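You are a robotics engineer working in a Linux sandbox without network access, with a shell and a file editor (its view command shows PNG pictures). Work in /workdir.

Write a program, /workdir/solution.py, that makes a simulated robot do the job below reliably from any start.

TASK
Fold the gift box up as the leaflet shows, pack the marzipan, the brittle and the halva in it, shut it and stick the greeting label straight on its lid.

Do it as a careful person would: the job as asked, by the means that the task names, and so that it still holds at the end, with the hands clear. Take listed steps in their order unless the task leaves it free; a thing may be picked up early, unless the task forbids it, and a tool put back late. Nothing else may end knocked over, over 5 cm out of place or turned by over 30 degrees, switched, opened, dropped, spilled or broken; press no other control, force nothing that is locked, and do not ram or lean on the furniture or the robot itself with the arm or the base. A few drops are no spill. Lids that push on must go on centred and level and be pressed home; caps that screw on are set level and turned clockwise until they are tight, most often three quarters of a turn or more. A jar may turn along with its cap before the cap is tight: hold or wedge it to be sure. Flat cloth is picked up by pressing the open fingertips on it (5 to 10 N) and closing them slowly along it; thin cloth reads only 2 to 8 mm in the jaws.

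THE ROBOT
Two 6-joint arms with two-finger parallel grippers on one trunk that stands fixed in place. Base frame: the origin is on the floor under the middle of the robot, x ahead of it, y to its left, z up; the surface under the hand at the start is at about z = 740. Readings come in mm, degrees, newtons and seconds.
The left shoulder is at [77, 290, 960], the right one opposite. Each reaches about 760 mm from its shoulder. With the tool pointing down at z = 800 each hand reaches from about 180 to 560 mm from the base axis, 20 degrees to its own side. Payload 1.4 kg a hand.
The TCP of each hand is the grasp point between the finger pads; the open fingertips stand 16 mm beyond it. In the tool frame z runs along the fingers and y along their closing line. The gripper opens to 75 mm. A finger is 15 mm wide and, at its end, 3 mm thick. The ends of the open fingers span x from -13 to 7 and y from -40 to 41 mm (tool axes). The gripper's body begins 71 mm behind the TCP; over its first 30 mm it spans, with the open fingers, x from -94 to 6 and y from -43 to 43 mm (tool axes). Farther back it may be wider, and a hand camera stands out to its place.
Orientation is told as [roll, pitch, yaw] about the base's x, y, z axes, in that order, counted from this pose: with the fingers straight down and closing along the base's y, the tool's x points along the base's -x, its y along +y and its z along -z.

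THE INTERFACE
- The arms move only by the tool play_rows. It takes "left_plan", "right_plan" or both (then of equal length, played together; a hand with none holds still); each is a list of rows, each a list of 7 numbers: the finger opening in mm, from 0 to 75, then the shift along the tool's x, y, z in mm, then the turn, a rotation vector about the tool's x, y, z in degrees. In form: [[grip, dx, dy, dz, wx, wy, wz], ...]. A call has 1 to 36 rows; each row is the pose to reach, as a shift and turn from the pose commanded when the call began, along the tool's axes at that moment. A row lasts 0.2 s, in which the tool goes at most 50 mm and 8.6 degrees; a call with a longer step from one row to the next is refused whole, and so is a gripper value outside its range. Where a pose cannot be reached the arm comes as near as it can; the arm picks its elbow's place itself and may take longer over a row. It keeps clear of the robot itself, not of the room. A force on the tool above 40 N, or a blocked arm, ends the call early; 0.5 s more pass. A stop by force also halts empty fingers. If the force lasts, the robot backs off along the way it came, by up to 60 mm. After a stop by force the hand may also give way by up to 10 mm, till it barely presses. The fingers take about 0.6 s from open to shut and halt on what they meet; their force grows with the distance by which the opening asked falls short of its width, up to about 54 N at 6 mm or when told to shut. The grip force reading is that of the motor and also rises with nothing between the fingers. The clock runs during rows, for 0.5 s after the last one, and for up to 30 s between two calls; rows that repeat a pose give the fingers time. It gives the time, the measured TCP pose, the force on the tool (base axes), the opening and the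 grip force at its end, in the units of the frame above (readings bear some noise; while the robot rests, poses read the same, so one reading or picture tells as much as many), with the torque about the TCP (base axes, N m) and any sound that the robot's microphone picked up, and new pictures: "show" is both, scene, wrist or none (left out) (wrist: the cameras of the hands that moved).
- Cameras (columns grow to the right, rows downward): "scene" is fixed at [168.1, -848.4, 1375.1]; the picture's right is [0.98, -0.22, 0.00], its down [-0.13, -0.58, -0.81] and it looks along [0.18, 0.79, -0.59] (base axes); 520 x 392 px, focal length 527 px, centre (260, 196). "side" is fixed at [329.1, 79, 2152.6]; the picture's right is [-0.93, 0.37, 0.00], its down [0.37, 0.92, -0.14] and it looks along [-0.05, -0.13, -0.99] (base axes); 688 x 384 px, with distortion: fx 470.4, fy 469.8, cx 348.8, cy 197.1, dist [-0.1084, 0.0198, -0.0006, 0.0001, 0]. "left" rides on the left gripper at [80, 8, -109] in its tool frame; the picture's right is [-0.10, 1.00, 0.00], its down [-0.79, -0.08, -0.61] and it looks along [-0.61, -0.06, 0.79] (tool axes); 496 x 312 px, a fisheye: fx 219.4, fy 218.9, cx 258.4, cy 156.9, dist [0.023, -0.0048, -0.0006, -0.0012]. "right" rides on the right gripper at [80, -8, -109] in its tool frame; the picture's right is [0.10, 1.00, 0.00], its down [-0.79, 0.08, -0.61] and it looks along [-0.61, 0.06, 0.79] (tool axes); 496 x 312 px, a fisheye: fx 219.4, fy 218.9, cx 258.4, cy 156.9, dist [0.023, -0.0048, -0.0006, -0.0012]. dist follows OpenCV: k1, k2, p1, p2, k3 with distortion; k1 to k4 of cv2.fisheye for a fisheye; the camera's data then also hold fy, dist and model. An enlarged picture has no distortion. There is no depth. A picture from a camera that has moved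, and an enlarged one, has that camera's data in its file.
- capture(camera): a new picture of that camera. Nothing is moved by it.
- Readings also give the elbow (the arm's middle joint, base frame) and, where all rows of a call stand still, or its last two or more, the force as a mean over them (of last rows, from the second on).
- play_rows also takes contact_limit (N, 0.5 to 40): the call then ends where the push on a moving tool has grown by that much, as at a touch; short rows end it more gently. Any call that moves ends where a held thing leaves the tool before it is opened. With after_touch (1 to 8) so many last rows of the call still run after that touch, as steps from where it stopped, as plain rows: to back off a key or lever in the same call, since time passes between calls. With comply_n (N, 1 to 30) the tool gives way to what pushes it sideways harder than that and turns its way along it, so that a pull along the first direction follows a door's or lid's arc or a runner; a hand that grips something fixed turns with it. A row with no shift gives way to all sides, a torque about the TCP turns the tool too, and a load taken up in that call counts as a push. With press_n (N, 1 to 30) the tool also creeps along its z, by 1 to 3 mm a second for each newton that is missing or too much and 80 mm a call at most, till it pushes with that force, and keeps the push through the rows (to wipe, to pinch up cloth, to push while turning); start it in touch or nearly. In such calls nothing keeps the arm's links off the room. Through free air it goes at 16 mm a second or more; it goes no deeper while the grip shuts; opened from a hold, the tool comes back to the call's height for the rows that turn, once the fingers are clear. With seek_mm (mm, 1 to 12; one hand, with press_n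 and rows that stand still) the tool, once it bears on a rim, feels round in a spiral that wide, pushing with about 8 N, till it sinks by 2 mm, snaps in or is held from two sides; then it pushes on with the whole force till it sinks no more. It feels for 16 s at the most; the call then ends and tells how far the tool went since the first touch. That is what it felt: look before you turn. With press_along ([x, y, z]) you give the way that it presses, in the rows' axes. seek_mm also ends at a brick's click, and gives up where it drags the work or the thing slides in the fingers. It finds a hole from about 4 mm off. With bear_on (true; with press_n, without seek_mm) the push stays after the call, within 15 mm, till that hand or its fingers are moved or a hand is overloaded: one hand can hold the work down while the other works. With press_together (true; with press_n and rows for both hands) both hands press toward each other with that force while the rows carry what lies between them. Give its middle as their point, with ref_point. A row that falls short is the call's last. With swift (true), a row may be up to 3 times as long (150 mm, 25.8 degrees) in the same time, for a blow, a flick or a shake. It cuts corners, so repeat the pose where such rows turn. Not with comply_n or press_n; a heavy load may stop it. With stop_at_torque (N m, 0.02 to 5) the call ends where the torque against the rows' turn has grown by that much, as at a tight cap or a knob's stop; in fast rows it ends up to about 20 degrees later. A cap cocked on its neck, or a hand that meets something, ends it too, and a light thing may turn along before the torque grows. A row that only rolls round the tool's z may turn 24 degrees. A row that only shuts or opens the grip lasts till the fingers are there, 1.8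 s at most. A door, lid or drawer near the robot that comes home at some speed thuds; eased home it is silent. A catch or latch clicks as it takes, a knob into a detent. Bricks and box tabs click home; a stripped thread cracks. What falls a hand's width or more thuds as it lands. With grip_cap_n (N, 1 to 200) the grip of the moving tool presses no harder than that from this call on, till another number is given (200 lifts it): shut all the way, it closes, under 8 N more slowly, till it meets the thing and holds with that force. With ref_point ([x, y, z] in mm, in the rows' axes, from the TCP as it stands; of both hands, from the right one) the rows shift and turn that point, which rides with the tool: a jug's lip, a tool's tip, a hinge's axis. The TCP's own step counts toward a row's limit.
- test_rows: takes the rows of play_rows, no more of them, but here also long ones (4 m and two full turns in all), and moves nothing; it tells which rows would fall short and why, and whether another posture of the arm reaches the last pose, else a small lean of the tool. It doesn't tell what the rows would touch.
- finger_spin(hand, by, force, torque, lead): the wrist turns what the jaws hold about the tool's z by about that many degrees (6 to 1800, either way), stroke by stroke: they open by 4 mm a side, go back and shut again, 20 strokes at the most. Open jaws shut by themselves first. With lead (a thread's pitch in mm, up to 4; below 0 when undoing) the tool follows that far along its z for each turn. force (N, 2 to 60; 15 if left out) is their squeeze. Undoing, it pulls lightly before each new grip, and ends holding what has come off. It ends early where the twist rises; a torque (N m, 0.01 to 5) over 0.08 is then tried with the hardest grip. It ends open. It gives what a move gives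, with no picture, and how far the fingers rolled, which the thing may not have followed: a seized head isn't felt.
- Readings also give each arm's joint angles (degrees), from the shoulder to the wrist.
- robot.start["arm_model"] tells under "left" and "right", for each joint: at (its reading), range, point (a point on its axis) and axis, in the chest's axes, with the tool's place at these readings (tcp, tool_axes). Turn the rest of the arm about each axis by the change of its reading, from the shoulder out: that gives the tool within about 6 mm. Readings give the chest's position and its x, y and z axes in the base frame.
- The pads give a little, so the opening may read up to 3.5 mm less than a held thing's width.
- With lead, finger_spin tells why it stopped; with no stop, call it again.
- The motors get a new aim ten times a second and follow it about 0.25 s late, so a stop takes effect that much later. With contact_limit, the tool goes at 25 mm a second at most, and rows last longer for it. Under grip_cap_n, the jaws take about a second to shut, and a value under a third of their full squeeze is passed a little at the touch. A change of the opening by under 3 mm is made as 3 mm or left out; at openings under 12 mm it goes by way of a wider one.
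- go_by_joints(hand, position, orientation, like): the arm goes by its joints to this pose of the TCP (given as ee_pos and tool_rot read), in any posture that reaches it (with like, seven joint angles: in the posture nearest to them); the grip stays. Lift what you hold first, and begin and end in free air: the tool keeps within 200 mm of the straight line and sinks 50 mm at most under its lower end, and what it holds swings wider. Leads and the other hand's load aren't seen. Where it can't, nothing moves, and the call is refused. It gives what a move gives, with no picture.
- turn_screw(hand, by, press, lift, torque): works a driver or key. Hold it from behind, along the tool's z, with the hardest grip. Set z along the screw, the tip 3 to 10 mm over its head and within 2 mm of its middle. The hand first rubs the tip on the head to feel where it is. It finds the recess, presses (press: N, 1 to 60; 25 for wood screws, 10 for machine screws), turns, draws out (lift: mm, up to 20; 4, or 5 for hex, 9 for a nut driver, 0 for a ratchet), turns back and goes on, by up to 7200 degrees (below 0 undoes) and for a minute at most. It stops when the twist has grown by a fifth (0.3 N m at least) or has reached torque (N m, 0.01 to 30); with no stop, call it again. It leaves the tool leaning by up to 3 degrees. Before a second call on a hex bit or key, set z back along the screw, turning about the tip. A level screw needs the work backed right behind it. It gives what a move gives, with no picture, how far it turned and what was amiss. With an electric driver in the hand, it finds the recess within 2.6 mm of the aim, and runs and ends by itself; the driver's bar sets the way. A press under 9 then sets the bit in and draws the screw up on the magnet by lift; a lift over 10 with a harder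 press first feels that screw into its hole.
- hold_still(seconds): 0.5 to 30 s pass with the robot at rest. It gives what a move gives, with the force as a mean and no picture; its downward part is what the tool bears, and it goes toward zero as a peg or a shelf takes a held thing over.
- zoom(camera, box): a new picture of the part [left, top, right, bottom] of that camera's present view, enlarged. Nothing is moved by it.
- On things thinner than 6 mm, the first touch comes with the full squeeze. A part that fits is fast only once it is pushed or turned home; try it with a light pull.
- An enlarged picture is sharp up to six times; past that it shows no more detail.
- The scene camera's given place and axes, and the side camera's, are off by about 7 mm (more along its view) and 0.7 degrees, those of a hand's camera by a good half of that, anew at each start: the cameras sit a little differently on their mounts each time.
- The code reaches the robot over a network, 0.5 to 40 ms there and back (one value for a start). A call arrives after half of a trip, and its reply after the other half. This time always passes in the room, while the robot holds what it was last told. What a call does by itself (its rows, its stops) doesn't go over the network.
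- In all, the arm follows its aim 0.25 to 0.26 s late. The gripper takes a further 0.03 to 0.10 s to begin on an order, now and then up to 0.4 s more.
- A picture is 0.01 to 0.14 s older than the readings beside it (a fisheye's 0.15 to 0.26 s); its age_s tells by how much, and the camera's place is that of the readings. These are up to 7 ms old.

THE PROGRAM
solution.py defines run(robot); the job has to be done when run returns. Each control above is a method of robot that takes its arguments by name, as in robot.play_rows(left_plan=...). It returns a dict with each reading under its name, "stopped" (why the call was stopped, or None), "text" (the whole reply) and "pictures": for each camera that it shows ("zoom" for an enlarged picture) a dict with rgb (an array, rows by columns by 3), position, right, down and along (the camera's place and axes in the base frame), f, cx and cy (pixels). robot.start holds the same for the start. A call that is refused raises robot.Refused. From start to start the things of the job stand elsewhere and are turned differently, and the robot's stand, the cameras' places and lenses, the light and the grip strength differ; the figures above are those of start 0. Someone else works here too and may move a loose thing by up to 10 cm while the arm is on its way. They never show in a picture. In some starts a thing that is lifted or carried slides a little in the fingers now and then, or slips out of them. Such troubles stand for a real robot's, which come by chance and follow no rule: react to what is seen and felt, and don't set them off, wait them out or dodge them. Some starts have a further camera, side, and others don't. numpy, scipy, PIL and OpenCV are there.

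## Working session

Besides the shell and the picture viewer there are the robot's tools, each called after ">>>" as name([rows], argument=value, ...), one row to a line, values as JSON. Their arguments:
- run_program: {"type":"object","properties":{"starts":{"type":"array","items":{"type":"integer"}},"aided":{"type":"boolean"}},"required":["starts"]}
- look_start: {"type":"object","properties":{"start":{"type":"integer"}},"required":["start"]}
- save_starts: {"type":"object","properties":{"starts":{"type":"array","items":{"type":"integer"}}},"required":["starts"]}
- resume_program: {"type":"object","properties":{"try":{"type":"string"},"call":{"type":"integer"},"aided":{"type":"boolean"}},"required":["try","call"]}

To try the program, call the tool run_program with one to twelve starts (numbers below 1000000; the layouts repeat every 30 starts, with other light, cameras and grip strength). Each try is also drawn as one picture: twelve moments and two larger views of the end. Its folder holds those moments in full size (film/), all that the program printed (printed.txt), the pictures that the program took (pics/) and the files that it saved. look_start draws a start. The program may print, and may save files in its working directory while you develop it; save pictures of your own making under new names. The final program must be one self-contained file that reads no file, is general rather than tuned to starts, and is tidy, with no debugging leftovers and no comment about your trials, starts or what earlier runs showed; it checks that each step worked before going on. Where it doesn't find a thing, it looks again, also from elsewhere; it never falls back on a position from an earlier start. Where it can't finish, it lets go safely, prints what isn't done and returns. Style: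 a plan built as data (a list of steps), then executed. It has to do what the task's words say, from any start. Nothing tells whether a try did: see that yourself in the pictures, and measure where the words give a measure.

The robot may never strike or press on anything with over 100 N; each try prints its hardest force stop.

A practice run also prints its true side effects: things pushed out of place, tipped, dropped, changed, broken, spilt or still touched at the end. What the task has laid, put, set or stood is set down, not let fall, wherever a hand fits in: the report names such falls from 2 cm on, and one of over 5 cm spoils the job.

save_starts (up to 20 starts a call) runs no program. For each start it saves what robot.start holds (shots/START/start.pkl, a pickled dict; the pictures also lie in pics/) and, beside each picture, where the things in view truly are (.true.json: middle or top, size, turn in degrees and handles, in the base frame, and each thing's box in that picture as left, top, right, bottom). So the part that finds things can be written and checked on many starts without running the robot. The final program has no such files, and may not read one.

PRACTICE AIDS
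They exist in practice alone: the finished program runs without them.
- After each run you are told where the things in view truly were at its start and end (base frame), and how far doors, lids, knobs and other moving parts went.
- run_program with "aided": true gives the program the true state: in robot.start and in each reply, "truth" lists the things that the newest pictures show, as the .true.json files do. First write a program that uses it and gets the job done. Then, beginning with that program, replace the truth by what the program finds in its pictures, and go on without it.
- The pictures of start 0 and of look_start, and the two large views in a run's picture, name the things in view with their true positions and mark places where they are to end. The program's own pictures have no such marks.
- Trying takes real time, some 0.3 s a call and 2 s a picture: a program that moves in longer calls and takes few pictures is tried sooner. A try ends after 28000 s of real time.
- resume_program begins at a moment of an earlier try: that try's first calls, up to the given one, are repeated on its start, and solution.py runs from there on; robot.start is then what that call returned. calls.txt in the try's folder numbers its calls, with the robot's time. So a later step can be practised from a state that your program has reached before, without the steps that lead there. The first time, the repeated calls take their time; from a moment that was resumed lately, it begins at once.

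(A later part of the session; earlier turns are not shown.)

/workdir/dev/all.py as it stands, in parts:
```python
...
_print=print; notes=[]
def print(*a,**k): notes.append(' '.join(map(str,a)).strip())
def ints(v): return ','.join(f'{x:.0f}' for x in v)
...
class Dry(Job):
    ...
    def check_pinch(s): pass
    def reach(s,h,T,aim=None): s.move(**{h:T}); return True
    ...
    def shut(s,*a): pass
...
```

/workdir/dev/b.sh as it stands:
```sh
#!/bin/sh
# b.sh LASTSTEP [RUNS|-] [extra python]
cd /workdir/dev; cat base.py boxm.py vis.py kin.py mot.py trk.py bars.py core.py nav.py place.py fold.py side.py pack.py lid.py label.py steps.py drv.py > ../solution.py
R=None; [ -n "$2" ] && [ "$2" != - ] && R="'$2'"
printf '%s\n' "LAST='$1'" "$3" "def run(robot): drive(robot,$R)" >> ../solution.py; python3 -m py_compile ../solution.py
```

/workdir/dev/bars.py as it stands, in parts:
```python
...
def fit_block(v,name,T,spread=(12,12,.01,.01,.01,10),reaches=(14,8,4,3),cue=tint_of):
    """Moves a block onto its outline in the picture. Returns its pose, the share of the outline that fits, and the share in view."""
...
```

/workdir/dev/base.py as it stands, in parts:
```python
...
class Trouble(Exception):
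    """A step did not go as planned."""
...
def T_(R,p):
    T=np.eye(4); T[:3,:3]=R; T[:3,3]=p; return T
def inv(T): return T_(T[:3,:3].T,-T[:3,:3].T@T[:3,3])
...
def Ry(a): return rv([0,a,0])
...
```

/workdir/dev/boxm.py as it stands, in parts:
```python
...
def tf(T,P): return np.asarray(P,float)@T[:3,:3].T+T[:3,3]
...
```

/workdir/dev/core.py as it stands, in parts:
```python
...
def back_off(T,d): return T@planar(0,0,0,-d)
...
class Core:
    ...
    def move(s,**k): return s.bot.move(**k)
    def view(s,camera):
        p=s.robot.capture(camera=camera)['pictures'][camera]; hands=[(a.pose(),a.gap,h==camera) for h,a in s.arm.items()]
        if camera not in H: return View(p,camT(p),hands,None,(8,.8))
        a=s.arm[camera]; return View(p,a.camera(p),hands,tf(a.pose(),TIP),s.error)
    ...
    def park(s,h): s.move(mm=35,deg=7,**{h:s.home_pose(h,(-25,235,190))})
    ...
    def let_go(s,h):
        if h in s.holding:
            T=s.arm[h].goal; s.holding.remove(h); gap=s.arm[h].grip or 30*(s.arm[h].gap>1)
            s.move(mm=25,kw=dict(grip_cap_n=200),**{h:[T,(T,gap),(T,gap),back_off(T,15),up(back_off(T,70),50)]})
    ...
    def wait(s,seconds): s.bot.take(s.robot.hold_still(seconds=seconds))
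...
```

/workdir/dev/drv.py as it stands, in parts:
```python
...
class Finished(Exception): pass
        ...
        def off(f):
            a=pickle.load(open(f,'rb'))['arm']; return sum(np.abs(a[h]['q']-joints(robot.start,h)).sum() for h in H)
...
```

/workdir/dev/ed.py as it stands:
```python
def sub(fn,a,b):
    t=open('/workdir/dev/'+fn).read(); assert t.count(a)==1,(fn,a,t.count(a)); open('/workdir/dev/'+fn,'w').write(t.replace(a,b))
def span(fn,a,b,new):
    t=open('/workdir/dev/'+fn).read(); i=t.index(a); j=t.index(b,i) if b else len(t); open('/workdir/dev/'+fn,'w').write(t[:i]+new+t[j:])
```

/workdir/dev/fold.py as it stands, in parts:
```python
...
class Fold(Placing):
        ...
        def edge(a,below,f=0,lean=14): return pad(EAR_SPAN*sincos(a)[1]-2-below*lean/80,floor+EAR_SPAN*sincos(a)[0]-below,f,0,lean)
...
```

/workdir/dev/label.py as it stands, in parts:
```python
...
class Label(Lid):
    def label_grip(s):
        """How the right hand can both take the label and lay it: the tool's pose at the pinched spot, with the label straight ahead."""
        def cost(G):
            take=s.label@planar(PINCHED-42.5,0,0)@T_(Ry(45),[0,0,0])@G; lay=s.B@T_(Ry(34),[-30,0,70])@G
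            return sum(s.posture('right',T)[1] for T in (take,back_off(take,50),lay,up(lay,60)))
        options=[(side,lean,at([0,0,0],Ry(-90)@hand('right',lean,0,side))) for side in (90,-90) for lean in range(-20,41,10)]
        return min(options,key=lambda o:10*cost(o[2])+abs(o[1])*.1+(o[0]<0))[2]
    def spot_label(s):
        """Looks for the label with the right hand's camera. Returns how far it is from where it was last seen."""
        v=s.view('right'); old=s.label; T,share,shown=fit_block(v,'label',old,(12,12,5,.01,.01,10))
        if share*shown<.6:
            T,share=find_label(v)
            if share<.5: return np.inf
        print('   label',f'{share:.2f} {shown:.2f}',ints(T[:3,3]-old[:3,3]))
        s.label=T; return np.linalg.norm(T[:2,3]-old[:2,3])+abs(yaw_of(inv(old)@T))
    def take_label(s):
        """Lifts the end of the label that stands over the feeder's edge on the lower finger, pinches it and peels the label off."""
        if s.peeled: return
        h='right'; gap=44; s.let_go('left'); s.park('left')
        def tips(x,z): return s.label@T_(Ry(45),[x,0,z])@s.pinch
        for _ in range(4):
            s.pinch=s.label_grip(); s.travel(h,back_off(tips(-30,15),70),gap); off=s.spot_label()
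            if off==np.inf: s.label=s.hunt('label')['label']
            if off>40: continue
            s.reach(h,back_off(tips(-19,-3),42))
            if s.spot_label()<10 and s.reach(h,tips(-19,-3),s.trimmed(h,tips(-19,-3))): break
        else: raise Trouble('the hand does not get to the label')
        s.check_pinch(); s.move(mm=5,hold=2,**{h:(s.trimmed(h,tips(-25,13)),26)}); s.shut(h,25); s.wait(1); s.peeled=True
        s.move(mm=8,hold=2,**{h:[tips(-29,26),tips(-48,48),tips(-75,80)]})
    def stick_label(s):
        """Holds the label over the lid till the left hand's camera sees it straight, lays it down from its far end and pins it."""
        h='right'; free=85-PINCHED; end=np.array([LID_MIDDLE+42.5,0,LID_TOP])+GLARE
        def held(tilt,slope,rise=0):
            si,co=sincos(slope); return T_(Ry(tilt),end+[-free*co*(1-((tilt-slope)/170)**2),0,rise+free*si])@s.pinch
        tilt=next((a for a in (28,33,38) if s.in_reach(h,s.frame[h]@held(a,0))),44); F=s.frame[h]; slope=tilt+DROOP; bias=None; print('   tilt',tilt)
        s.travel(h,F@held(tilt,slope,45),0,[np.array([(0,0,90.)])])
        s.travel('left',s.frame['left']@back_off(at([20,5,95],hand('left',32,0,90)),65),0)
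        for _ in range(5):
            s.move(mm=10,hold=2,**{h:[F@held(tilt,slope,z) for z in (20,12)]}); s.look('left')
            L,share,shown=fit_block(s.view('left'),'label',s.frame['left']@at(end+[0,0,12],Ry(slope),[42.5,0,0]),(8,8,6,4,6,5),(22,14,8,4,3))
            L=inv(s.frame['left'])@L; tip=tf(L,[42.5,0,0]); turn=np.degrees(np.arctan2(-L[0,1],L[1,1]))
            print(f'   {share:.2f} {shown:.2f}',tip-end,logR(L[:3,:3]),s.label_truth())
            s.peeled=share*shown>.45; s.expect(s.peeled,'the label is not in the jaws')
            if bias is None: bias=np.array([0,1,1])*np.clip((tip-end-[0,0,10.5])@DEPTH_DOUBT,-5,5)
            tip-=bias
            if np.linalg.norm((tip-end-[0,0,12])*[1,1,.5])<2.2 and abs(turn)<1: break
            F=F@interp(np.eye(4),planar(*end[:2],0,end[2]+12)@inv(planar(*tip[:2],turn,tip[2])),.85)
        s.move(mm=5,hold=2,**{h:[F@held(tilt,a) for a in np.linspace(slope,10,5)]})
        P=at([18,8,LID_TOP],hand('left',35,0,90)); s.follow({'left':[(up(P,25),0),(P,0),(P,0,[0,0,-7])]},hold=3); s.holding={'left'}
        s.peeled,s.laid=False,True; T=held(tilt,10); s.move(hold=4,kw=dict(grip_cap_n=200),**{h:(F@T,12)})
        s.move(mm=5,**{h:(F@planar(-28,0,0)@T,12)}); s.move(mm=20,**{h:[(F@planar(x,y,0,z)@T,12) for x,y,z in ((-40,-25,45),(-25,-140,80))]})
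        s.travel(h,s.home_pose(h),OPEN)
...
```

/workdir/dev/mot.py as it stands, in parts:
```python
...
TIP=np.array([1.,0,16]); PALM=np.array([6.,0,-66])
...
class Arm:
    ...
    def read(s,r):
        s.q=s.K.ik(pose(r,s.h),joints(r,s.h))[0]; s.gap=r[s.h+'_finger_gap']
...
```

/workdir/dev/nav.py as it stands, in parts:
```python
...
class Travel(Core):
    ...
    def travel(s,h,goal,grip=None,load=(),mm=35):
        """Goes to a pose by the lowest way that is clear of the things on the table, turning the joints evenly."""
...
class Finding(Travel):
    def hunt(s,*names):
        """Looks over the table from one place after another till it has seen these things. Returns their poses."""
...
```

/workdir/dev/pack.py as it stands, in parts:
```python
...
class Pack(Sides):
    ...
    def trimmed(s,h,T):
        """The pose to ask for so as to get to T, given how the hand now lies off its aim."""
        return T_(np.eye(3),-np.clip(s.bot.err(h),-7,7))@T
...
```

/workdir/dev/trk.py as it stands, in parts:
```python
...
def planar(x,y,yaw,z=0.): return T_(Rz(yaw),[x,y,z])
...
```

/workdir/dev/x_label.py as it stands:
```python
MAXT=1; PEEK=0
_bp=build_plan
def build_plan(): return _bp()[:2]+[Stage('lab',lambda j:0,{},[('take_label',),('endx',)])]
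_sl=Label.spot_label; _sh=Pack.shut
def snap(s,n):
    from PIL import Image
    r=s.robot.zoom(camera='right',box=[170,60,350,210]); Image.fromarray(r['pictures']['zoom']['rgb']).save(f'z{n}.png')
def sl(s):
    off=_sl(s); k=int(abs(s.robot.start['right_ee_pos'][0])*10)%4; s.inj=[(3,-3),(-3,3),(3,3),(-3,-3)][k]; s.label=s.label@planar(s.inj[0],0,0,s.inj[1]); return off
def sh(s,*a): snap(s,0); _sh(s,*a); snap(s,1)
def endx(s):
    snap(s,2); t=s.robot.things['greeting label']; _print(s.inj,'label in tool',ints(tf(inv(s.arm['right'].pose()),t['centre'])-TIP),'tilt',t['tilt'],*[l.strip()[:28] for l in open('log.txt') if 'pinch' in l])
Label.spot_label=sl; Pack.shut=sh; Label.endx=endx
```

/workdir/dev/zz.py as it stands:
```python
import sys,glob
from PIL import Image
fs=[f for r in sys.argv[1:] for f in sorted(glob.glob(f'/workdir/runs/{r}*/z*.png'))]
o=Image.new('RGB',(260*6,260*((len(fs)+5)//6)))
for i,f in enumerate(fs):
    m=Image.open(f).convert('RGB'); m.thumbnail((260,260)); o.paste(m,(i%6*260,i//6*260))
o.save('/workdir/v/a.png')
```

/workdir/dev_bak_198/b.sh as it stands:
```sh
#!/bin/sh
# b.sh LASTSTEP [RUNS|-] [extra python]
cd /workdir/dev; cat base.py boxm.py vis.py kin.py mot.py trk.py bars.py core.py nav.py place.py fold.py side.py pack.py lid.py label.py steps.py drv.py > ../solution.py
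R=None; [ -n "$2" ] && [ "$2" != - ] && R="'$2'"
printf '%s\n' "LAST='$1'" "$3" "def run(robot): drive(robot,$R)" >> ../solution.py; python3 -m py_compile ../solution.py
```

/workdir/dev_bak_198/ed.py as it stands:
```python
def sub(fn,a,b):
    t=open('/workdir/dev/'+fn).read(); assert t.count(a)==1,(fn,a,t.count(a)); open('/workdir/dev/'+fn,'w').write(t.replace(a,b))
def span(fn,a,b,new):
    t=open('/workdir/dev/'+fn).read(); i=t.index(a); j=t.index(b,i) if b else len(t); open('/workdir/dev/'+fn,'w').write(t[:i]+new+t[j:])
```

View /workdir/v/a.png

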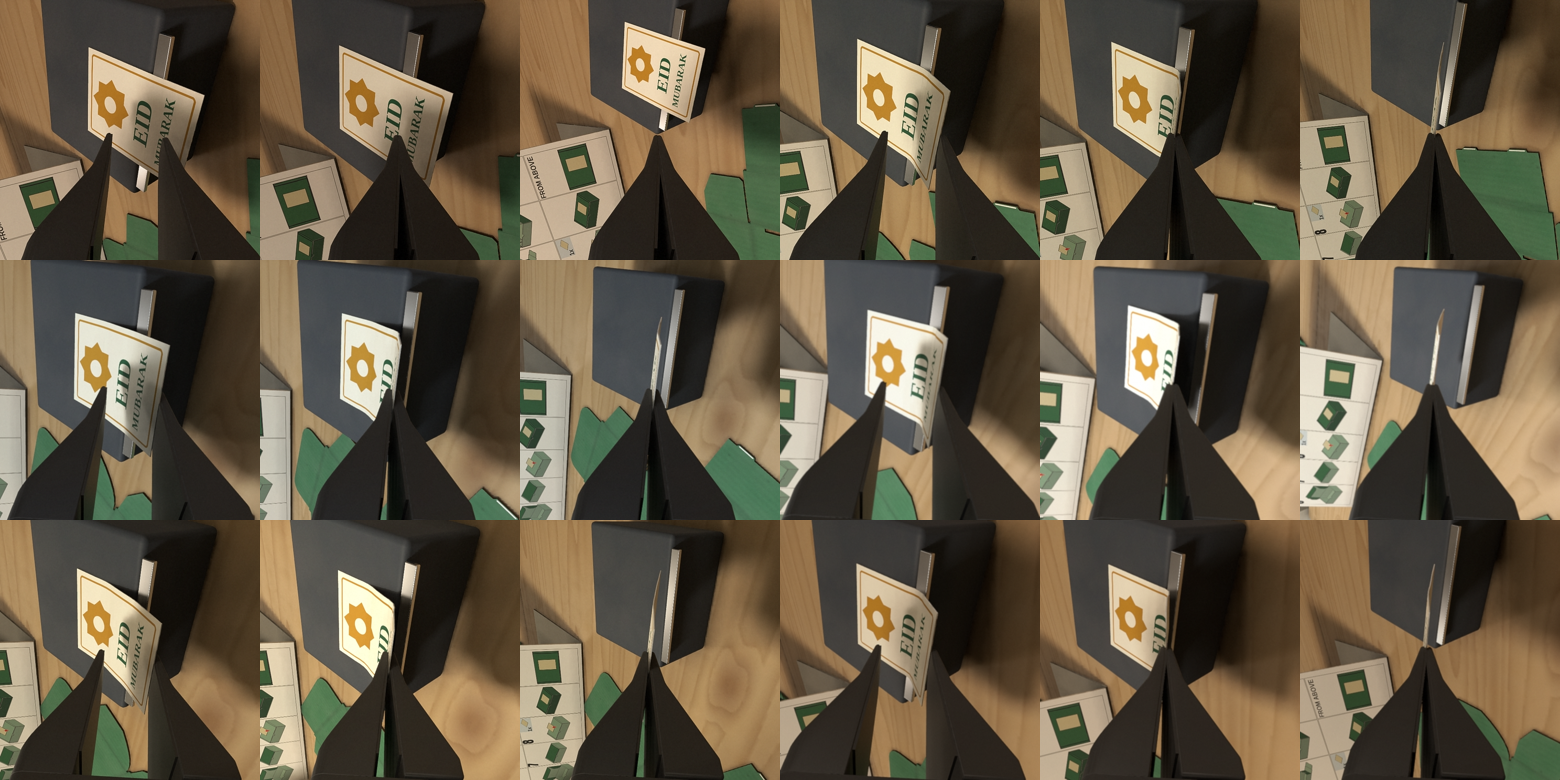

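```bash
cd /workdir; python3 - <<'E'
exec(open('/workdir/dev/ed.py').read())
span('label.py','    def take_label(s):','    def stick_label(s):','''    def at_label(s,x,z):
        """The right hand's pose with its fingertips this far ahead of and above the spot where the label is pinched."""
        return s.label@T_(Ry(45),[PINCHED-41+x,0,z])@s.pinch
    def reach_label(s):
        """Brings the right hand's open fingers round the end of the label that stands over the feeder's edge."""
        h='right'
        for _ in range(4):
            s.pinch=s.label_grip(); s.travel(h,back_off(s.at_label(0,15),70),36); off=s.spot_label()
            if off==np.inf: s.label=s.hunt('label')['label']
            if off>40: continue
            s.reach(h,back_off(s.at_label(0,0),35))
            if s.spot_label()<10 and s.reach(h,s.at_label(2,-1),s.trimmed(h,s.at_label(2,-1))): return
        raise Trouble('the hand does not get to the label')
    def take_label(s):
        """Pinches the label's end, giving way to the lower finger so that the label does not buckle, and peels it off."""
        if s.peeled: return
        h='right'; s.let_go('left'); s.park('left')
        for _ in range(3):
            s.reach_label(); s.check_pinch()
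            for x,z,gap in ((2,-1,22),(-2,4,13)): s.move(mm=4,hold=2,**{h:(s.trimmed(h,s.at_label(x,z)),gap)})
            s.shut(h,25); s.wait(1); s.peeled=True
            s.move(mm=8,hold=2,**{h:[s.at_label(-6,12),s.at_label(-25,28),s.at_label(-45,75)]})
            _,share,shown=fit_block(s.view(h),'label',s.label,(12,12,5,.01,.01,10)); print('   left on the feeder',f'{share:.2f} {shown:.2f}')
            s.peeled=share*shown<.6
            if s.peeled: return
        raise Trouble('the label slips out of the jaws')
''')
E
sed -i "s/\[l.strip()\[:28\] for l in open('log.txt') if 'pinch' in l\]/[l.strip()[:28] for l in open('log.txt') if 'pinch' in l or 'left on' in l]/; s/\[(3,-3),(-3,3),(3,3),(-3,-3)\]\[k\]/[(2,-2),(-2,2),(2,2),(-2,-2)][(k+1)%4]/" dev/x_label.py; dev/b.sh endx - "$(cat dev/x_label.py)"
```

```text
(no output)
```

>>> run_program(starts=[97,108,114,105,92], aided=true)

```text
start 97: the program ran to its end; ended at 148 s after 131 calls; force stops 0; side effects: none; picture: runs/203_start97/film.png
truly, at the start (base frame, mm): gift box middle [317.0, -31.0, 741.0], turned -97.0 degrees; marzipan middle [570.0, 432.0, 757.0], turned 165.0 degrees; gift box inside top [321.0, -31.0, 743.0], turned -97.0 degrees; brittle middle [555.0, 351.0, 756.0], turned 169.0 degrees; halva middle [539.0, 271.0, 757.0], turned 173.0 degrees; greeting label middle [469.0, -362.0, 815.0], turned -106.0 degrees; gift box right outer wall middle [301.0, -160.0, 741.0], turned to 0.0 degrees (shut 90.0, open 0.0); gift box back wall middle [410.0, -43.0, 741.0], turned to -0.0 degrees (shut 90.0, open 0.0); gift box right back ear middle [393.0, -164.0, 741.0], turned to 0.0 degrees (shut 90.0, open 0.0); gift box front wall middle [225.0, -19.0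, 741.0], turned to 0.0 degrees (shut 90.0, open 0.0); gift box right wall top middle [296.0, -194.0, 741.0], turned to 0.0 degrees (shut 90.0, open 0.0); gift box right front ear middle [211.0, -140.0, 741.0], turned to -0.0 degrees (shut 90.0, open 0.0); gift box right inner wall middle [292.0, -228.0, 741.0], turned to 0.0 degrees (shut 90.0, open 0.0); gift box left outer wall middle [334.0, 98.0, 741.0], turned to 0.0 degrees (shut 90.0, open 0.0); gift box lid middle [500.0, -55.0, 741.0], turned to -0.0 degrees (shut 90.0, open 0.0); gift box right lid wing middle [487.0, -164.0, 741.0], turned to 0.0 degrees (shut 90.0, open 0.0)
truly, at the end (base frame, mm): gift box middle [317.0, -31.0, 741.0], turned -97.0 degrees; marzipan middle [570.0, 432.0, 757.0], turned 165.0 degrees; gift box inside top [321.0, -31.0, 743.0], turned -97.0 degrees; brittle middle [555.0, 351.0, 756.0], turned 169.0 degrees; halva middle [539.0, 271.0, 757.0], turned 173.0 degrees; greeting label middle [469.0, -362.0, 815.0], turned -106.0 degrees; label feeder middle [508.0, -373.0, 777.0], turned -106.0 degrees; gift box left inner wall middle [343.0, 167.0, 741.0], turned to 0.0 degrees (shut 90.0, open 0.0); gift box right inner wall middle [292.0, -228.0, 741.0], turned to 0.0 degrees (shut 90.0, open 0.0); gift box left wall top middle [339.0, 133.0, 741.0], turned to 0.0 degrees (shut 90.0, open 0.0); gift box right wall top middle [296.0, -194.0, 741.0], turned to 0.0 degrees (shut 90.0, open 0.0); gift box left outer wall middle [334.0, 98.0, 741.0], turned to 0.0 degrees (shut 90.0, open 0.0); gift box right back ear middle [393.0, -164.0, 741.0], turned to 0.0 degrees (shut 90.0, open 0.0); gift box left front ear middle [242.0, 102.0, 741.0], turned to -0.0 degrees (shut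 90.0, open 0.0); gift box right outer wall middle [301.0, -160.0, 741.0], turned to 0.0 degrees (shut 90.0, open 0.0); gift box right lid wing middle [487.0, -164.0, 741.0], turned to 0.0 degrees (shut 90.0, open 0.0)
truly, parts that move: gift box right outer wall turns from 90 (shut) to 0 (open) degrees: 0 at the start, 0 to 0 on the way, 0 at the end; gift box back wall turns from 90 (shut) to 0 (open) degrees: -0 at the start, -0 to -0 on the way, -0 at the end; gift box right back ear turns from 90 (shut) to 0 (open) degrees: 0 at the start, 0 to 0 on the way, 0 at the end; gift box front wall turns from 90 (shut) to 0 (open) degrees: 0 at the start, 0 to 0 on the way, 0 at the end; gift box right wall top turns from 90 (shut) to 0 (open) degrees: 0 at the start, 0 to 0 on the way, 0 at the end; gift box right front ear turns from 90 (shut) to 0 (open) degrees: -0 at the start, -0 to -0 on the way, -0 at the end; gift box right inner wall turns from 90 (shut) to 0 (open) degrees: 0 at the start, 0 to 0 on the way, 0 at the end; gift box left outer wall turns from 90 (shut) to 0 (open) degrees: 0 at the start, 0 to 0 on the way, 0 at the end
END 6recover 131 ['3take_label@74', '5take_label@128']

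start 108: the program ran to its end; ended at 52 s after 43 calls; force stops 0; side effects: eid label is still touched; picture: runs/203_start108/film.png
truly, at the start (base frame, mm): gift box middle [345.0, -86.0, 741.0], turned -72.0 degrees; marzipan middle [502.0, 339.0, 757.0], turned 96.0 degrees; gift box inside top [348.0, -84.0, 743.0], turned -72.0 degrees; brittle middle [421.0, 325.0, 756.0], turned 100.0 degrees; halva middle [340.0, 312.0, 757.0], turned 104.0 degrees; greeting label middle [434.0, -405.0, 815.0], turned -100.0 degrees; gift box left inner wall middle [282.0, 103.0, 741.0], turned to 0.0 degrees (shut 90.0, open 0.0); gift box left wall top middle [293.0, 71.0, 741.0], turned to 0.0 degrees (shut 90.0, open 0.0); gift box left back ear middle [393.0, 59.0, 741.0], turned to 0.0 degrees (shut 90.0, open 0.0); sweets board middle [421.0, 325.0, 744.0], turned 100.0 degrees; gift box left outer wall middle [304.0, 38.0, 741.0], turned to 0.0 degrees (shut 90.0, open 0.0); gift box front wall middle [256.0, -115.0, 741.0], turned to 0.0 degrees (shut 90.0, open 0.0); gift box left lid wing middle [486.0, 77.0, 741.0], turned to 0.0 degrees (shut 90.0, open 0.0); gift box left front ear middle [219.0, 2.0, 741.0], turned to -0.0 degrees (shut 90.0, open 0.0); gift box right front ear middle [296.0, -231.0, 741.0], turned to -0.0 degrees (shut 90.0, open 0.0); gift box right outer wall middle [385.0, -209.0, 741.0], turned to 0.0 degrees (shut 90.0, open 0.0)
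truly, at the end (base frame, mm): gift box middle [345.0, -86.0, 741.0], turned -72.0 degrees; marzipan middle [502.0, 339.0, 757.0], turned 96.0 degrees; gift box inside top [348.0, -84.0, 743.0], turned -72.0 degrees; brittle middle [421.0, 325.0, 756.0], turned 100.0 degrees; halva middle [340.0, 312.0, 757.0], turned 104.0 degrees; greeting label middle [378.0, -394.0, 871.0], turned -99.0 degrees; label feeder middle [474.0, -412.0, 777.0], turned -100.0 degrees; gift box right inner wall middle [407.0, -275.0, 741.0], turned to 0.0 degrees (shut 90.0, open 0.0); gift box left inner wall middle [282.0, 103.0, 741.0], turned to 0.0 degrees (shut 90.0, open 0.0); gift box left wall top middle [293.0, 71.0, 741.0], turned to 0.0 degrees (shut 90.0, open 0.0); gift box right wall top middle [396.0, -242.0, 741.0], turned to 0.0 degrees (shut 90.0, open 0.0); gift box left outer wall middle [304.0, 38.0, 741.0], turned to 0.0 degrees (shut 90.0, open 0.0); gift box right front ear middle [296.0, -231.0, 741.0], turned to -0.0 degrees (shut 90.0, open 0.0); gift box right outer wall middle [385.0, -209.0, 741.0], turned to 0.0 degrees (shut 90.0, open 0.0); gift box left back ear middle [393.0, 59.0, 741.0], turned to 0.0 degrees (shut 90.0, open 0.0); gift box left front ear middle [219.0, 2.0, 741.0], turned to -0.0 degrees (shut 90.0, open 0.0)
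truly, parts that move: gift box left inner wall turns from 90 (shut) to 0 (open) degrees: 0 at the start, 0 to 0 on the way, 0 at the end; gift box left wall top turns from 90 (shut) to 0 (open) degrees: 0 at the start, 0 to 0 on the way, 0 at the end; gift box left back ear turns from 90 (shut) to 0 (open) degrees: 0 at the start, 0 to 0 on the way, 0 at the end; gift box left outer wall turns from 90 (shut) to 0 (open) degrees: 0 at the start, 0 to 0 on the way, 0 at the end; gift box front wall turns from 90 (shut) to 0 (open) degrees: 0 at the start, 0 to 0 on the way, 0 at the end; gift box left lid wing turns from 90 (shut) to 0 (open) degrees: 0 at the start, 0 to 0 on the way, 0 at the end; gift box left front ear turns from 90 (shut) to 0 (open) degrees: -0 at the start, -0 to -0 on the way, -0 at the end; gift box right front ear turns from 90 (shut) to 0 (open) degrees: -0 at the start, -0 to -0 on the way, -0 at the end
(2, -2) label in tool -10,-5,41 tilt 49 pinch 0.88 0.71 -23,1,2 [-11 left on the feeder 0.26 1.00
END 4endx 43 []

start 114: the program ran to its end; ended at 71 s after 60 calls; force stops 0; side effects: eid label is still touched; picture: runs/203_start114/film.png
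truly, at the start (base frame, mm): gift box middle [348.0, -42.0, 741.0], turned -106.0 degrees; marzipan middle [378.0, 258.0, 757.0], turned 26.0 degrees; gift box inside top [352.0, -43.0, 743.0], turned -106.0 degrees; brittle middle [337.0, 328.0, 756.0], turned 30.0 degrees; halva middle [296.0, 399.0, 757.0], turned 34.0 degrees; greeting label middle [483.0, -408.0, 815.0], turned -76.0 degrees; gift box right outer wall middle [313.0, -167.0, 741.0], turned to 0.0 degrees (shut 90.0, open 0.0); gift box front wall middle [258.0, -17.0, 741.0], turned to 0.0 degrees (shut 90.0, open 0.0); gift box right front ear middle [226.0, -135.0, 741.0], turned to -0.0 degrees (shut 90.0, open 0.0); gift box right wall top middle [303.0, -201.0, 741.0], turned to 0.0 degrees (shut 90.0, open 0.0); gift box back wall middle [437.0, -67.0, 741.0], turned to -0.0 degrees (shut 90.0, open 0.0); gift box right back ear middle [403.0, -185.0, 741.0], turned to 0.0 degrees (shut 90.0, open 0.0); gift box left front ear middle [292.0, 100.0, 741.0], turned to -0.0 degrees (shut 90.0, open 0.0); gift box right inner wall middle [294.0, -234.0, 741.0], turned to 0.0 degrees (shut 90.0, open 0.0); gift box left inner wall middle [401.0, 150.0, 741.0], turned to 0.0 degrees (shut 90.0, open 0.0); gift box left wall top middle [392.0, 117.0, 741.0], turned to 0.0 degrees (shut 90.0, open 0.0)
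truly, at the end (base frame, mm): gift box middle [348.0, -42.0, 741.0], turned -106.0 degrees; marzipan middle [378.0, 258.0, 757.0], turned 26.0 degrees; gift box inside top [352.0, -43.0, 743.0], turned -106.0 degrees; brittle middle [337.0, 328.0, 756.0], turned 30.0 degrees; halva middle [296.0, 399.0, 757.0], turned 34.0 degrees; greeting label middle [431.0, -424.0, 865.0], turned -77.0 degrees; label feeder middle [522.0, -398.0, 777.0], turned -76.0 degrees; gift box left inner wall middle [401.0, 150.0, 741.0], turned to 0.0 degrees (shut 90.0, open 0.0); gift box left wall top middle [392.0, 117.0, 741.0], turned to 0.0 degrees (shut 90.0, open 0.0); gift box left outer wall middle [383.0, 83.0, 741.0], turned to 0.0 degrees (shut 90.0, open 0.0); gift box left front ear middle [292.0, 100.0, 741.0], turned to -0.0 degrees (shut 90.0, open 0.0); sweets board middle [337.0, 328.0, 744.0], turned 30.0 degrees; gift box left back ear middle [469.0, 51.0, 741.0], turned to 0.0 degrees (shut 90.0, open 0.0); gift box right inner wall middle [294.0, -234.0, 741.0], turned to 0.0 degrees (shut 90.0, open 0.0); gift box right back ear middle [403.0, -185.0, 741.0], turned to 0.0 degrees (shut 90.0, open 0.0); gift box right wall top middle [303.0, -201.0, 741.0], turned to 0.0 degrees (shut 90.0, open 0.0)
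truly, parts that move: gift box right outer wall turns from 90 (shut) to 0 (open) degrees: 0 at the start, 0 to 0 on the way, 0 at the end; gift box front wall turns from 90 (shut) to 0 (open) degrees: 0 at the start, 0 to 0 on the way, 0 at the end; gift box right front ear turns from 90 (shut) to 0 (open) degrees: -0 at the start, -0 to -0 on the way, -0 at the end; gift box right wall top turns from 90 (shut) to 0 (open) degrees: 0 at the start, 0 to 0 on the way, 0 at the end; gift box back wall turns from 90 (shut) to 0 (open) degrees: -0 at the start, -0 to -0 on the way, -0 at the end; gift box right back ear turns from 90 (shut) to 0 (open) degrees: 0 at the start, 0 to 0 on the way, 0 at the end; gift box left front ear turns from 90 (shut) to 0 (open) degrees: -0 at the start, -0 to -0 on the way, -0 at the end; gift box right inner wall turns from 90 (shut) to 0 (open) degrees: 0 at the start, 0 to 0 on the way, 0 at the end
(-2, -2) label in tool -1,0,37 tilt 49 pinch 0.95 0.83 -32,-0,-1 [  left on the feeder 0.98 0.86 pinch 0.95 0.83 -31,-1,-2 [  left on the feeder 0.03 0.81
END 4endx 60 []

start 105: the program ran to its end; ended at 51 s after 43 calls; force stops 0; side effects: eid label is still touched; picture: runs/203_start105/film.png
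truly, at the start (base frame, mm): gift box middle [315.0, -141.0, 741.0], turned -86.0 degrees; marzipan middle [399.0, 208.0, 757.0], turned 31.0 degrees; gift box inside top [319.0, -141.0, 743.0], turned -86.0 degrees; brittle middle [352.0, 276.0, 756.0], turned 35.0 degrees; halva middle [305.0, 343.0, 757.0], turned 39.0 degrees; greeting label middle [422.0, -417.0, 815.0], turned -112.0 degrees; gift box back wall middle [408.0, -135.0, 741.0], turned to -0.0 degrees (shut 90.0, open 0.0); gift box right outer wall middle [324.0, -271.0, 741.0], turned to 0.0 degrees (shut 90.0, open 0.0); gift box right back ear middle [415.0, -257.0, 741.0], turned to 0.0 degrees (shut 90.0, open 0.0); gift box left inner wall middle [301.0, 57.0, 741.0], turned to 0.0 degrees (shut 90.0, open 0.0); gift box right wall top middle [326.0, -306.0, 741.0], turned to 0.0 degrees (shut 90.0, open 0.0); gift box front wall middle [222.0, -148.0, 741.0], turned to 0.0 degrees (shut 90.0, open 0.0); gift box left wall top middle [304.0, 23.0, 741.0], turned to 0.0 degrees (shut 90.0, open 0.0); gift box right front ear middle [232.0, -270.0, 741.0], turned to -0.0 degrees (shut 90.0, open 0.0); gift box lid middle [499.0, -129.0, 741.0], turned to -0.0 degrees (shut 90.0, open 0.0); gift box right inner wall middle [328.0, -340.0, 741.0], turned to 0.0 degrees (shut 90.0, open 0.0)
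truly, at the end (base frame, mm): gift box middle [315.0, -141.0, 741.0], turned -86.0 degrees; marzipan middle [399.0, 208.0, 757.0], turned 31.0 degrees; gift box inside top [319.0, -141.0, 743.0], turned -86.0 degrees; brittle middle [352.0, 276.0, 756.0], turned 35.0 degrees; halva middle [305.0, 343.0, 757.0], turned 39.0 degrees; greeting label middle [371.0, -394.0, 868.0], turned -112.0 degrees; gift box right inner wall middle [328.0, -340.0, 741.0], turned to 0.0 degrees (shut 90.0, open 0.0); gift box right wall top middle [326.0, -306.0, 741.0], turned to 0.0 degrees (shut 90.0, open 0.0); label feeder middle [459.0, -432.0, 777.0], turned -112.0 degrees; gift box right outer wall middle [324.0, -271.0, 741.0], turned to 0.0 degrees (shut 90.0, open 0.0); gift box left inner wall middle [301.0, 57.0, 741.0], turned to 0.0 degrees (shut 90.0, open 0.0); gift box left wall top middle [304.0, 23.0, 741.0], turned to 0.0 degrees (shut 90.0, open 0.0); gift box right back ear middle [415.0, -257.0, 741.0], turned to 0.0 degrees (shut 90.0, open 0.0); gift box right front ear middle [232.0, -270.0, 741.0], turned to -0.0 degrees (shut 90.0, open 0.0); gift box left outer wall middle [306.0, -12.0, 741.0], turned to 0.0 degrees (shut 90.0, open 0.0); gift box left front ear middle [215.0, -25.0, 741.0], turned to -0.0 degrees (shut 90.0, open 0.0)
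truly, parts that move: gift box back wall turns from 90 (shut) to 0 (open) degrees: -0 at the start, -0 to -0 on the way, -0 at the end; gift box right outer wall turns from 90 (shut) to 0 (open) degrees: 0 at the start, 0 to 0 on the way, 0 at the end; gift box right back ear turns from 90 (shut) to 0 (open) degrees: 0 at the start, 0 to 0 on the way, 0 at the end; gift box left inner wall turns from 90 (shut) to 0 (open) degrees: 0 at the start, 0 to 0 on the way, 0 at the end; gift box right wall top turns from 90 (shut) to 0 (open) degrees: 0 at the start, 0 to 0 on the way, 0 at the end; gift box front wall turns from 90 (shut) to 0 (open) degrees: 0 at the start, 0 to 0 on the way, 0 at the end; gift box left wall top turns from 90 (shut) to 0 (open) degrees: 0 at the start, 0 to 0 on the way, 0 at the end; gift box right front ear turns from 90 (shut) to 0 (open) degrees: -0 at the start, -0 to -0 on the way, -0 at the end
(-2, 2) label in tool -10,-0,40 tilt 50 pinch 0.84 0.89 -29,1,3 [ -5 left on the feeder 0.22 1.00
END 4endx 43 []

start 92: the program ran to its end; ended at 54 s after 45 calls; force stops 0; side effects: eid label is still touched; picture: runs/203_start92/film.png
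truly, at the start (base frame, mm): gift box middle [274.0, 2.0, 741.0], turned -118.0 degrees; marzipan middle [409.0, 416.0, 757.0], turned -167.0 degrees; gift box inside top [278.0, 1.0, 743.0], turned -118.0 degrees; brittle middle [433.0, 338.0, 756.0], turned -163.0 degrees; halva middle [457.0, 259.0, 757.0], turned -159.0 degrees; greeting label middle [330.0, -393.0, 815.0], turned -87.0 degrees; gift box front wall middle [192.0, 46.0, 741.0], turned to 0.0 degrees (shut 90.0, open 0.0); gift box back wall middle [357.0, -41.0, 741.0], turned to -0.0 degrees (shut 90.0, open 0.0); gift box left inner wall middle [367.0, 179.0, 741.0], turned to 0.0 degrees (shut 90.0, open 0.0); gift box right outer wall middle [214.0, -113.0, 741.0], turned to 0.0 degrees (shut 90.0, open 0.0); gift box left wall top middle [351.0, 148.0, 741.0], turned to 0.0 degrees (shut 90.0, open 0.0); gift box left front ear middle [250.0, 153.0, 741.0], turned to -0.0 degrees (shut 90.0, open 0.0); gift box right front ear middle [136.0, -63.0, 741.0], turned to -0.0 degrees (shut 90.0, open 0.0); gift box right back ear middle [298.0, -149.0, 741.0], turned to 0.0 degrees (shut 90.0, open 0.0); gift box left outer wall middle [335.0, 118.0, 741.0], turned to 0.0 degrees (shut 90.0, open 0.0); gift box right wall top middle [197.0, -143.0, 741.0], turned to 0.0 degrees (shut 90.0, open 0.0)
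truly, at the end (base frame, mm): gift box middle [274.0, 2.0, 741.0], turned -118.0 degrees; marzipan middle [409.0, 416.0, 757.0], turned -167.0 degrees; gift box inside top [278.0, 1.0, 743.0], turned -118.0 degrees; brittle middle [433.0, 338.0, 756.0], turned -163.0 degrees; halva middle [457.0, 259.0, 757.0], turned -159.0 degrees; greeting label middle [276.0, -400.0, 869.0], turned -94.0 degrees; label feeder middle [371.0, -391.0, 777.0], turned -87.0 degrees; gift box left inner wall middle [367.0, 179.0, 741.0], turned to 0.0 degrees (shut 90.0, open 0.0); gift box left wall top middle [351.0, 148.0, 741.0], turned to 0.0 degrees (shut 90.0, open 0.0); gift box left outer wall middle [335.0, 118.0, 741.0], turned to 0.0 degrees (shut 90.0, open 0.0); sweets board middle [433.0, 338.0, 744.0], turned -163.0 degrees; gift box left front ear middle [250.0, 153.0, 741.0], turned to -0.0 degrees (shut 90.0, open 0.0); gift box left back ear middle [412.0, 68.0, 741.0], turned to 0.0 degrees (shut 90.0, open 0.0); gift box right inner wall middle [181.0, -174.0, 741.0], turned to 0.0 degrees (shut 90.0, open 0.0); gift box right back ear middle [298.0, -149.0, 741.0], turned to 0.0 degrees (shut 90.0, open 0.0); gift box right wall top middle [197.0, -143.0, 741.0], turned to 0.0 degrees (shut 90.0, open 0.0)
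truly, parts that move: gift box front wall turns from 90 (shut) to 0 (open) degrees: 0 at the start, 0 to 0 on the way, 0 at the end; gift box back wall turns from 90 (shut) to 0 (open) degrees: -0 at the start, -0 to -0 on the way, -0 at the end; gift box left inner wall turns from 90 (shut) to 0 (open) degrees: 0 at the start, 0 to 0 on the way, 0 at the end; gift box right outer wall turns from 90 (shut) to 0 (open) degrees: 0 at the start, 0 to 0 on the way, 0 at the end; gift box left wall top turns from 90 (shut) to 0 (open) degrees: 0 at the start, 0 to 0 on the way, 0 at the end; gift box left front ear turns from 90 (shut) to 0 (open) degrees: -0 at the start, -0 to -0 on the way, -0 at the end; gift box right front ear turns from 90 (shut) to 0 (open) degrees: -0 at the start, -0 to -0 on the way, -0 at the end; gift box right back ear turns from 90 (shut) to 0 (open) degrees: 0 at the start, 0 to 0 on the way, 0 at the end
(-2, 2) label in tool -1,8,26 tilt 49 pinch 0.84 0.88 -31,0,1 [ -2 left on the feeder 0.25 1.00
END 4endx 45 []
```

```bash
cd /workdir; python3 dev/zz.py 203_
```

```text
(no output)
```

View /workdir/v/a.png

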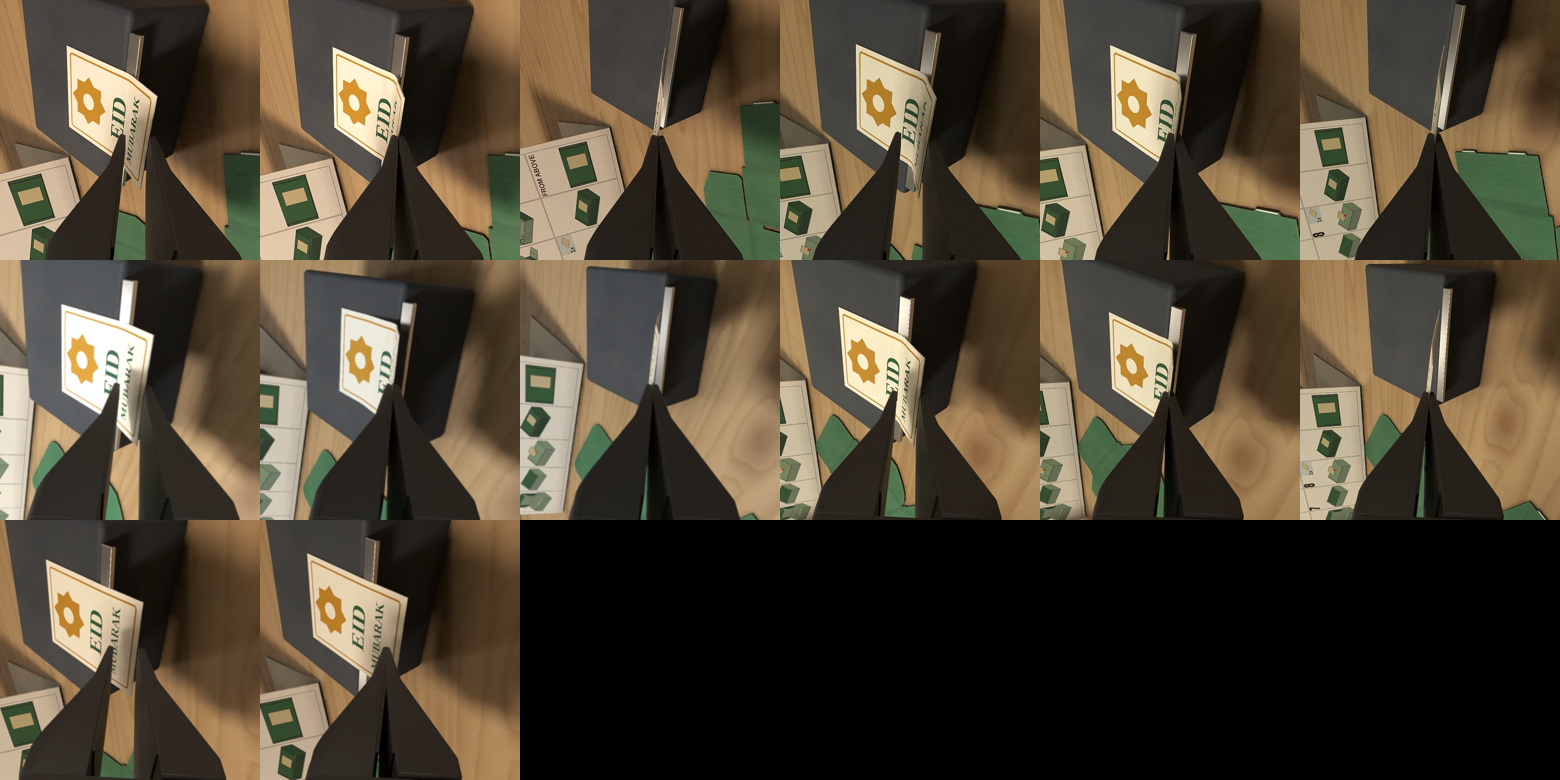

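```bash
cd /workdir; grep "pinch\|left on" runs/203_start97/log.txt | cut -c1-34 | tr '\n' '|'; python3 - <<'E'
import sys; sys.argv=['x','end']
exec(open('/workdir/dev/all.py').read().split("if __name__")[0])
for run in ('203_start97','203_start108','203_start114','203_start105','203_start92','202_start114','202_start105','202_start113'):
    V=pickle.load(open(f'/workdir/runs/{run}/views.pkl','rb')); out=[]
    for step,cam,p,C,hands,th in V:
        if cam=='right' and 'take' in step and hands['right'][1]>30:
            t=th['greeting label']; L=planar(*t['centre'][:2],t['yaw']+90,t['centre'][2]); tip=tf(inv(L)@hands['right'][0],TIP)
            if tip[2]<12: out.append(ints(tip))
    _print(run,out)
E
```

```text
   pinch 0.87 0.88 -29,1,-1 [  5. |   left on the feeder 0.97 1.00|   pinch 0.85 0.86 -31,0,-1 [  4. |   left on the feeder 0.97 1.00|   pinch 0.85 0.85 -30,0,-0 [  5. |   left on the feeder 0.97 1.00|   pinch 0.87 0.86 -31,-1,-2 [  4.|   left on the feeder 0.97 1.00|   pinch 0.85 0.86 -30,-0,-1 [  4.|   left on the feeder 0.97 1.00|   pinch 0.87 0.86 -31,0,-2 [  4. |   left on the feeder 0.97 1.00|203_start97 ['-31,-3,1', '-33,-4,1', '-31,-4,2', '-32,-5,0', '-32,-4,1', '-32,-4,0']
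203_start108 ['-40,-8,6']
203_start114 ['-34,4,0', '-33,3,-1']
203_start105 ['-37,-7,5']
203_start92 ['-19,1,2']
202_start114 ['-20,3,3']
202_start105 ['-24,-8,-3']
202_start113 ['-13,6,-3']
```

```bash
cd /workdir; cut -c1-200 runs/202_start114/log.txt | tail -12; python3 - <<'E'
import json,glob
for f in glob.glob('/workdir/shots/24/pics/*.true.json'):
    for t in json.load(open(f))['things']:
        if 'label' in t['name']: print({k:v for k,v in t.items() if k!='box'})
    break
E
```

```text
1 calibrate @ 23 348,-42,-16,0  
   found marzipan=0.95 brittle=0.61 halva=0.00 label=0.94
   found marzipan=0.95 brittle=0.73 halva=0.92 label=0.94
    marz -1,-1,0    brit -4,2,-0    halv -6,2,1    gree -1,3,1
2 find_things @ 28 348,-42,-16,0  
   label 1.00 1.00 -5,-1,3
   reach -3,-1,-4
   label 0.98 0.89 -2,-1,-4
   reach 0,-0,1
   pinch 0.92 0.71 -17,-0,2 [ -14.   18.  146.  -29.   81. -109.]
3 take_label @ 43 348,-42,-16,0  
4 endx @ 44 348,-42,-16,0  
{'name': 'greeting label', 'centre': [483.0, -408.0, 815.0], 'size': [60.0, 85.0, 0.0], 'yaw': -76.0, 'tilt': 0, 'foot_top_z': [814.0, 816.0]}
```

```bash
cd /workdir; python3 - <<'E'
exec(open('/workdir/dev/ed.py').read())
sub('label.py','def reach_label(s):','def reach_label(s,deeper):')
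sub('label.py','s.reach(h,s.at_label(2,-1),s.trimmed(h,s.at_label(2,-1))): return','s.reach(h,s.at_label(deeper,-1.5),s.trimmed(h,s.at_label(deeper,-1.5))): return')
sub('label.py','''for _ in range(3):
            s.reach_label(); s.check_pinch()
            for x,z,gap in ((2,-1,22),(-2,4,13)):''','''for deeper in (4,6,8):
            s.reach_label(deeper); s.check_pinch()
            for x,z,gap in ((deeper,-1.5,22),(deeper-3,3,13)):''')
E
dev/b.sh end - 'MAXT=4; PEEK=0'
```

```text
(no output)
```

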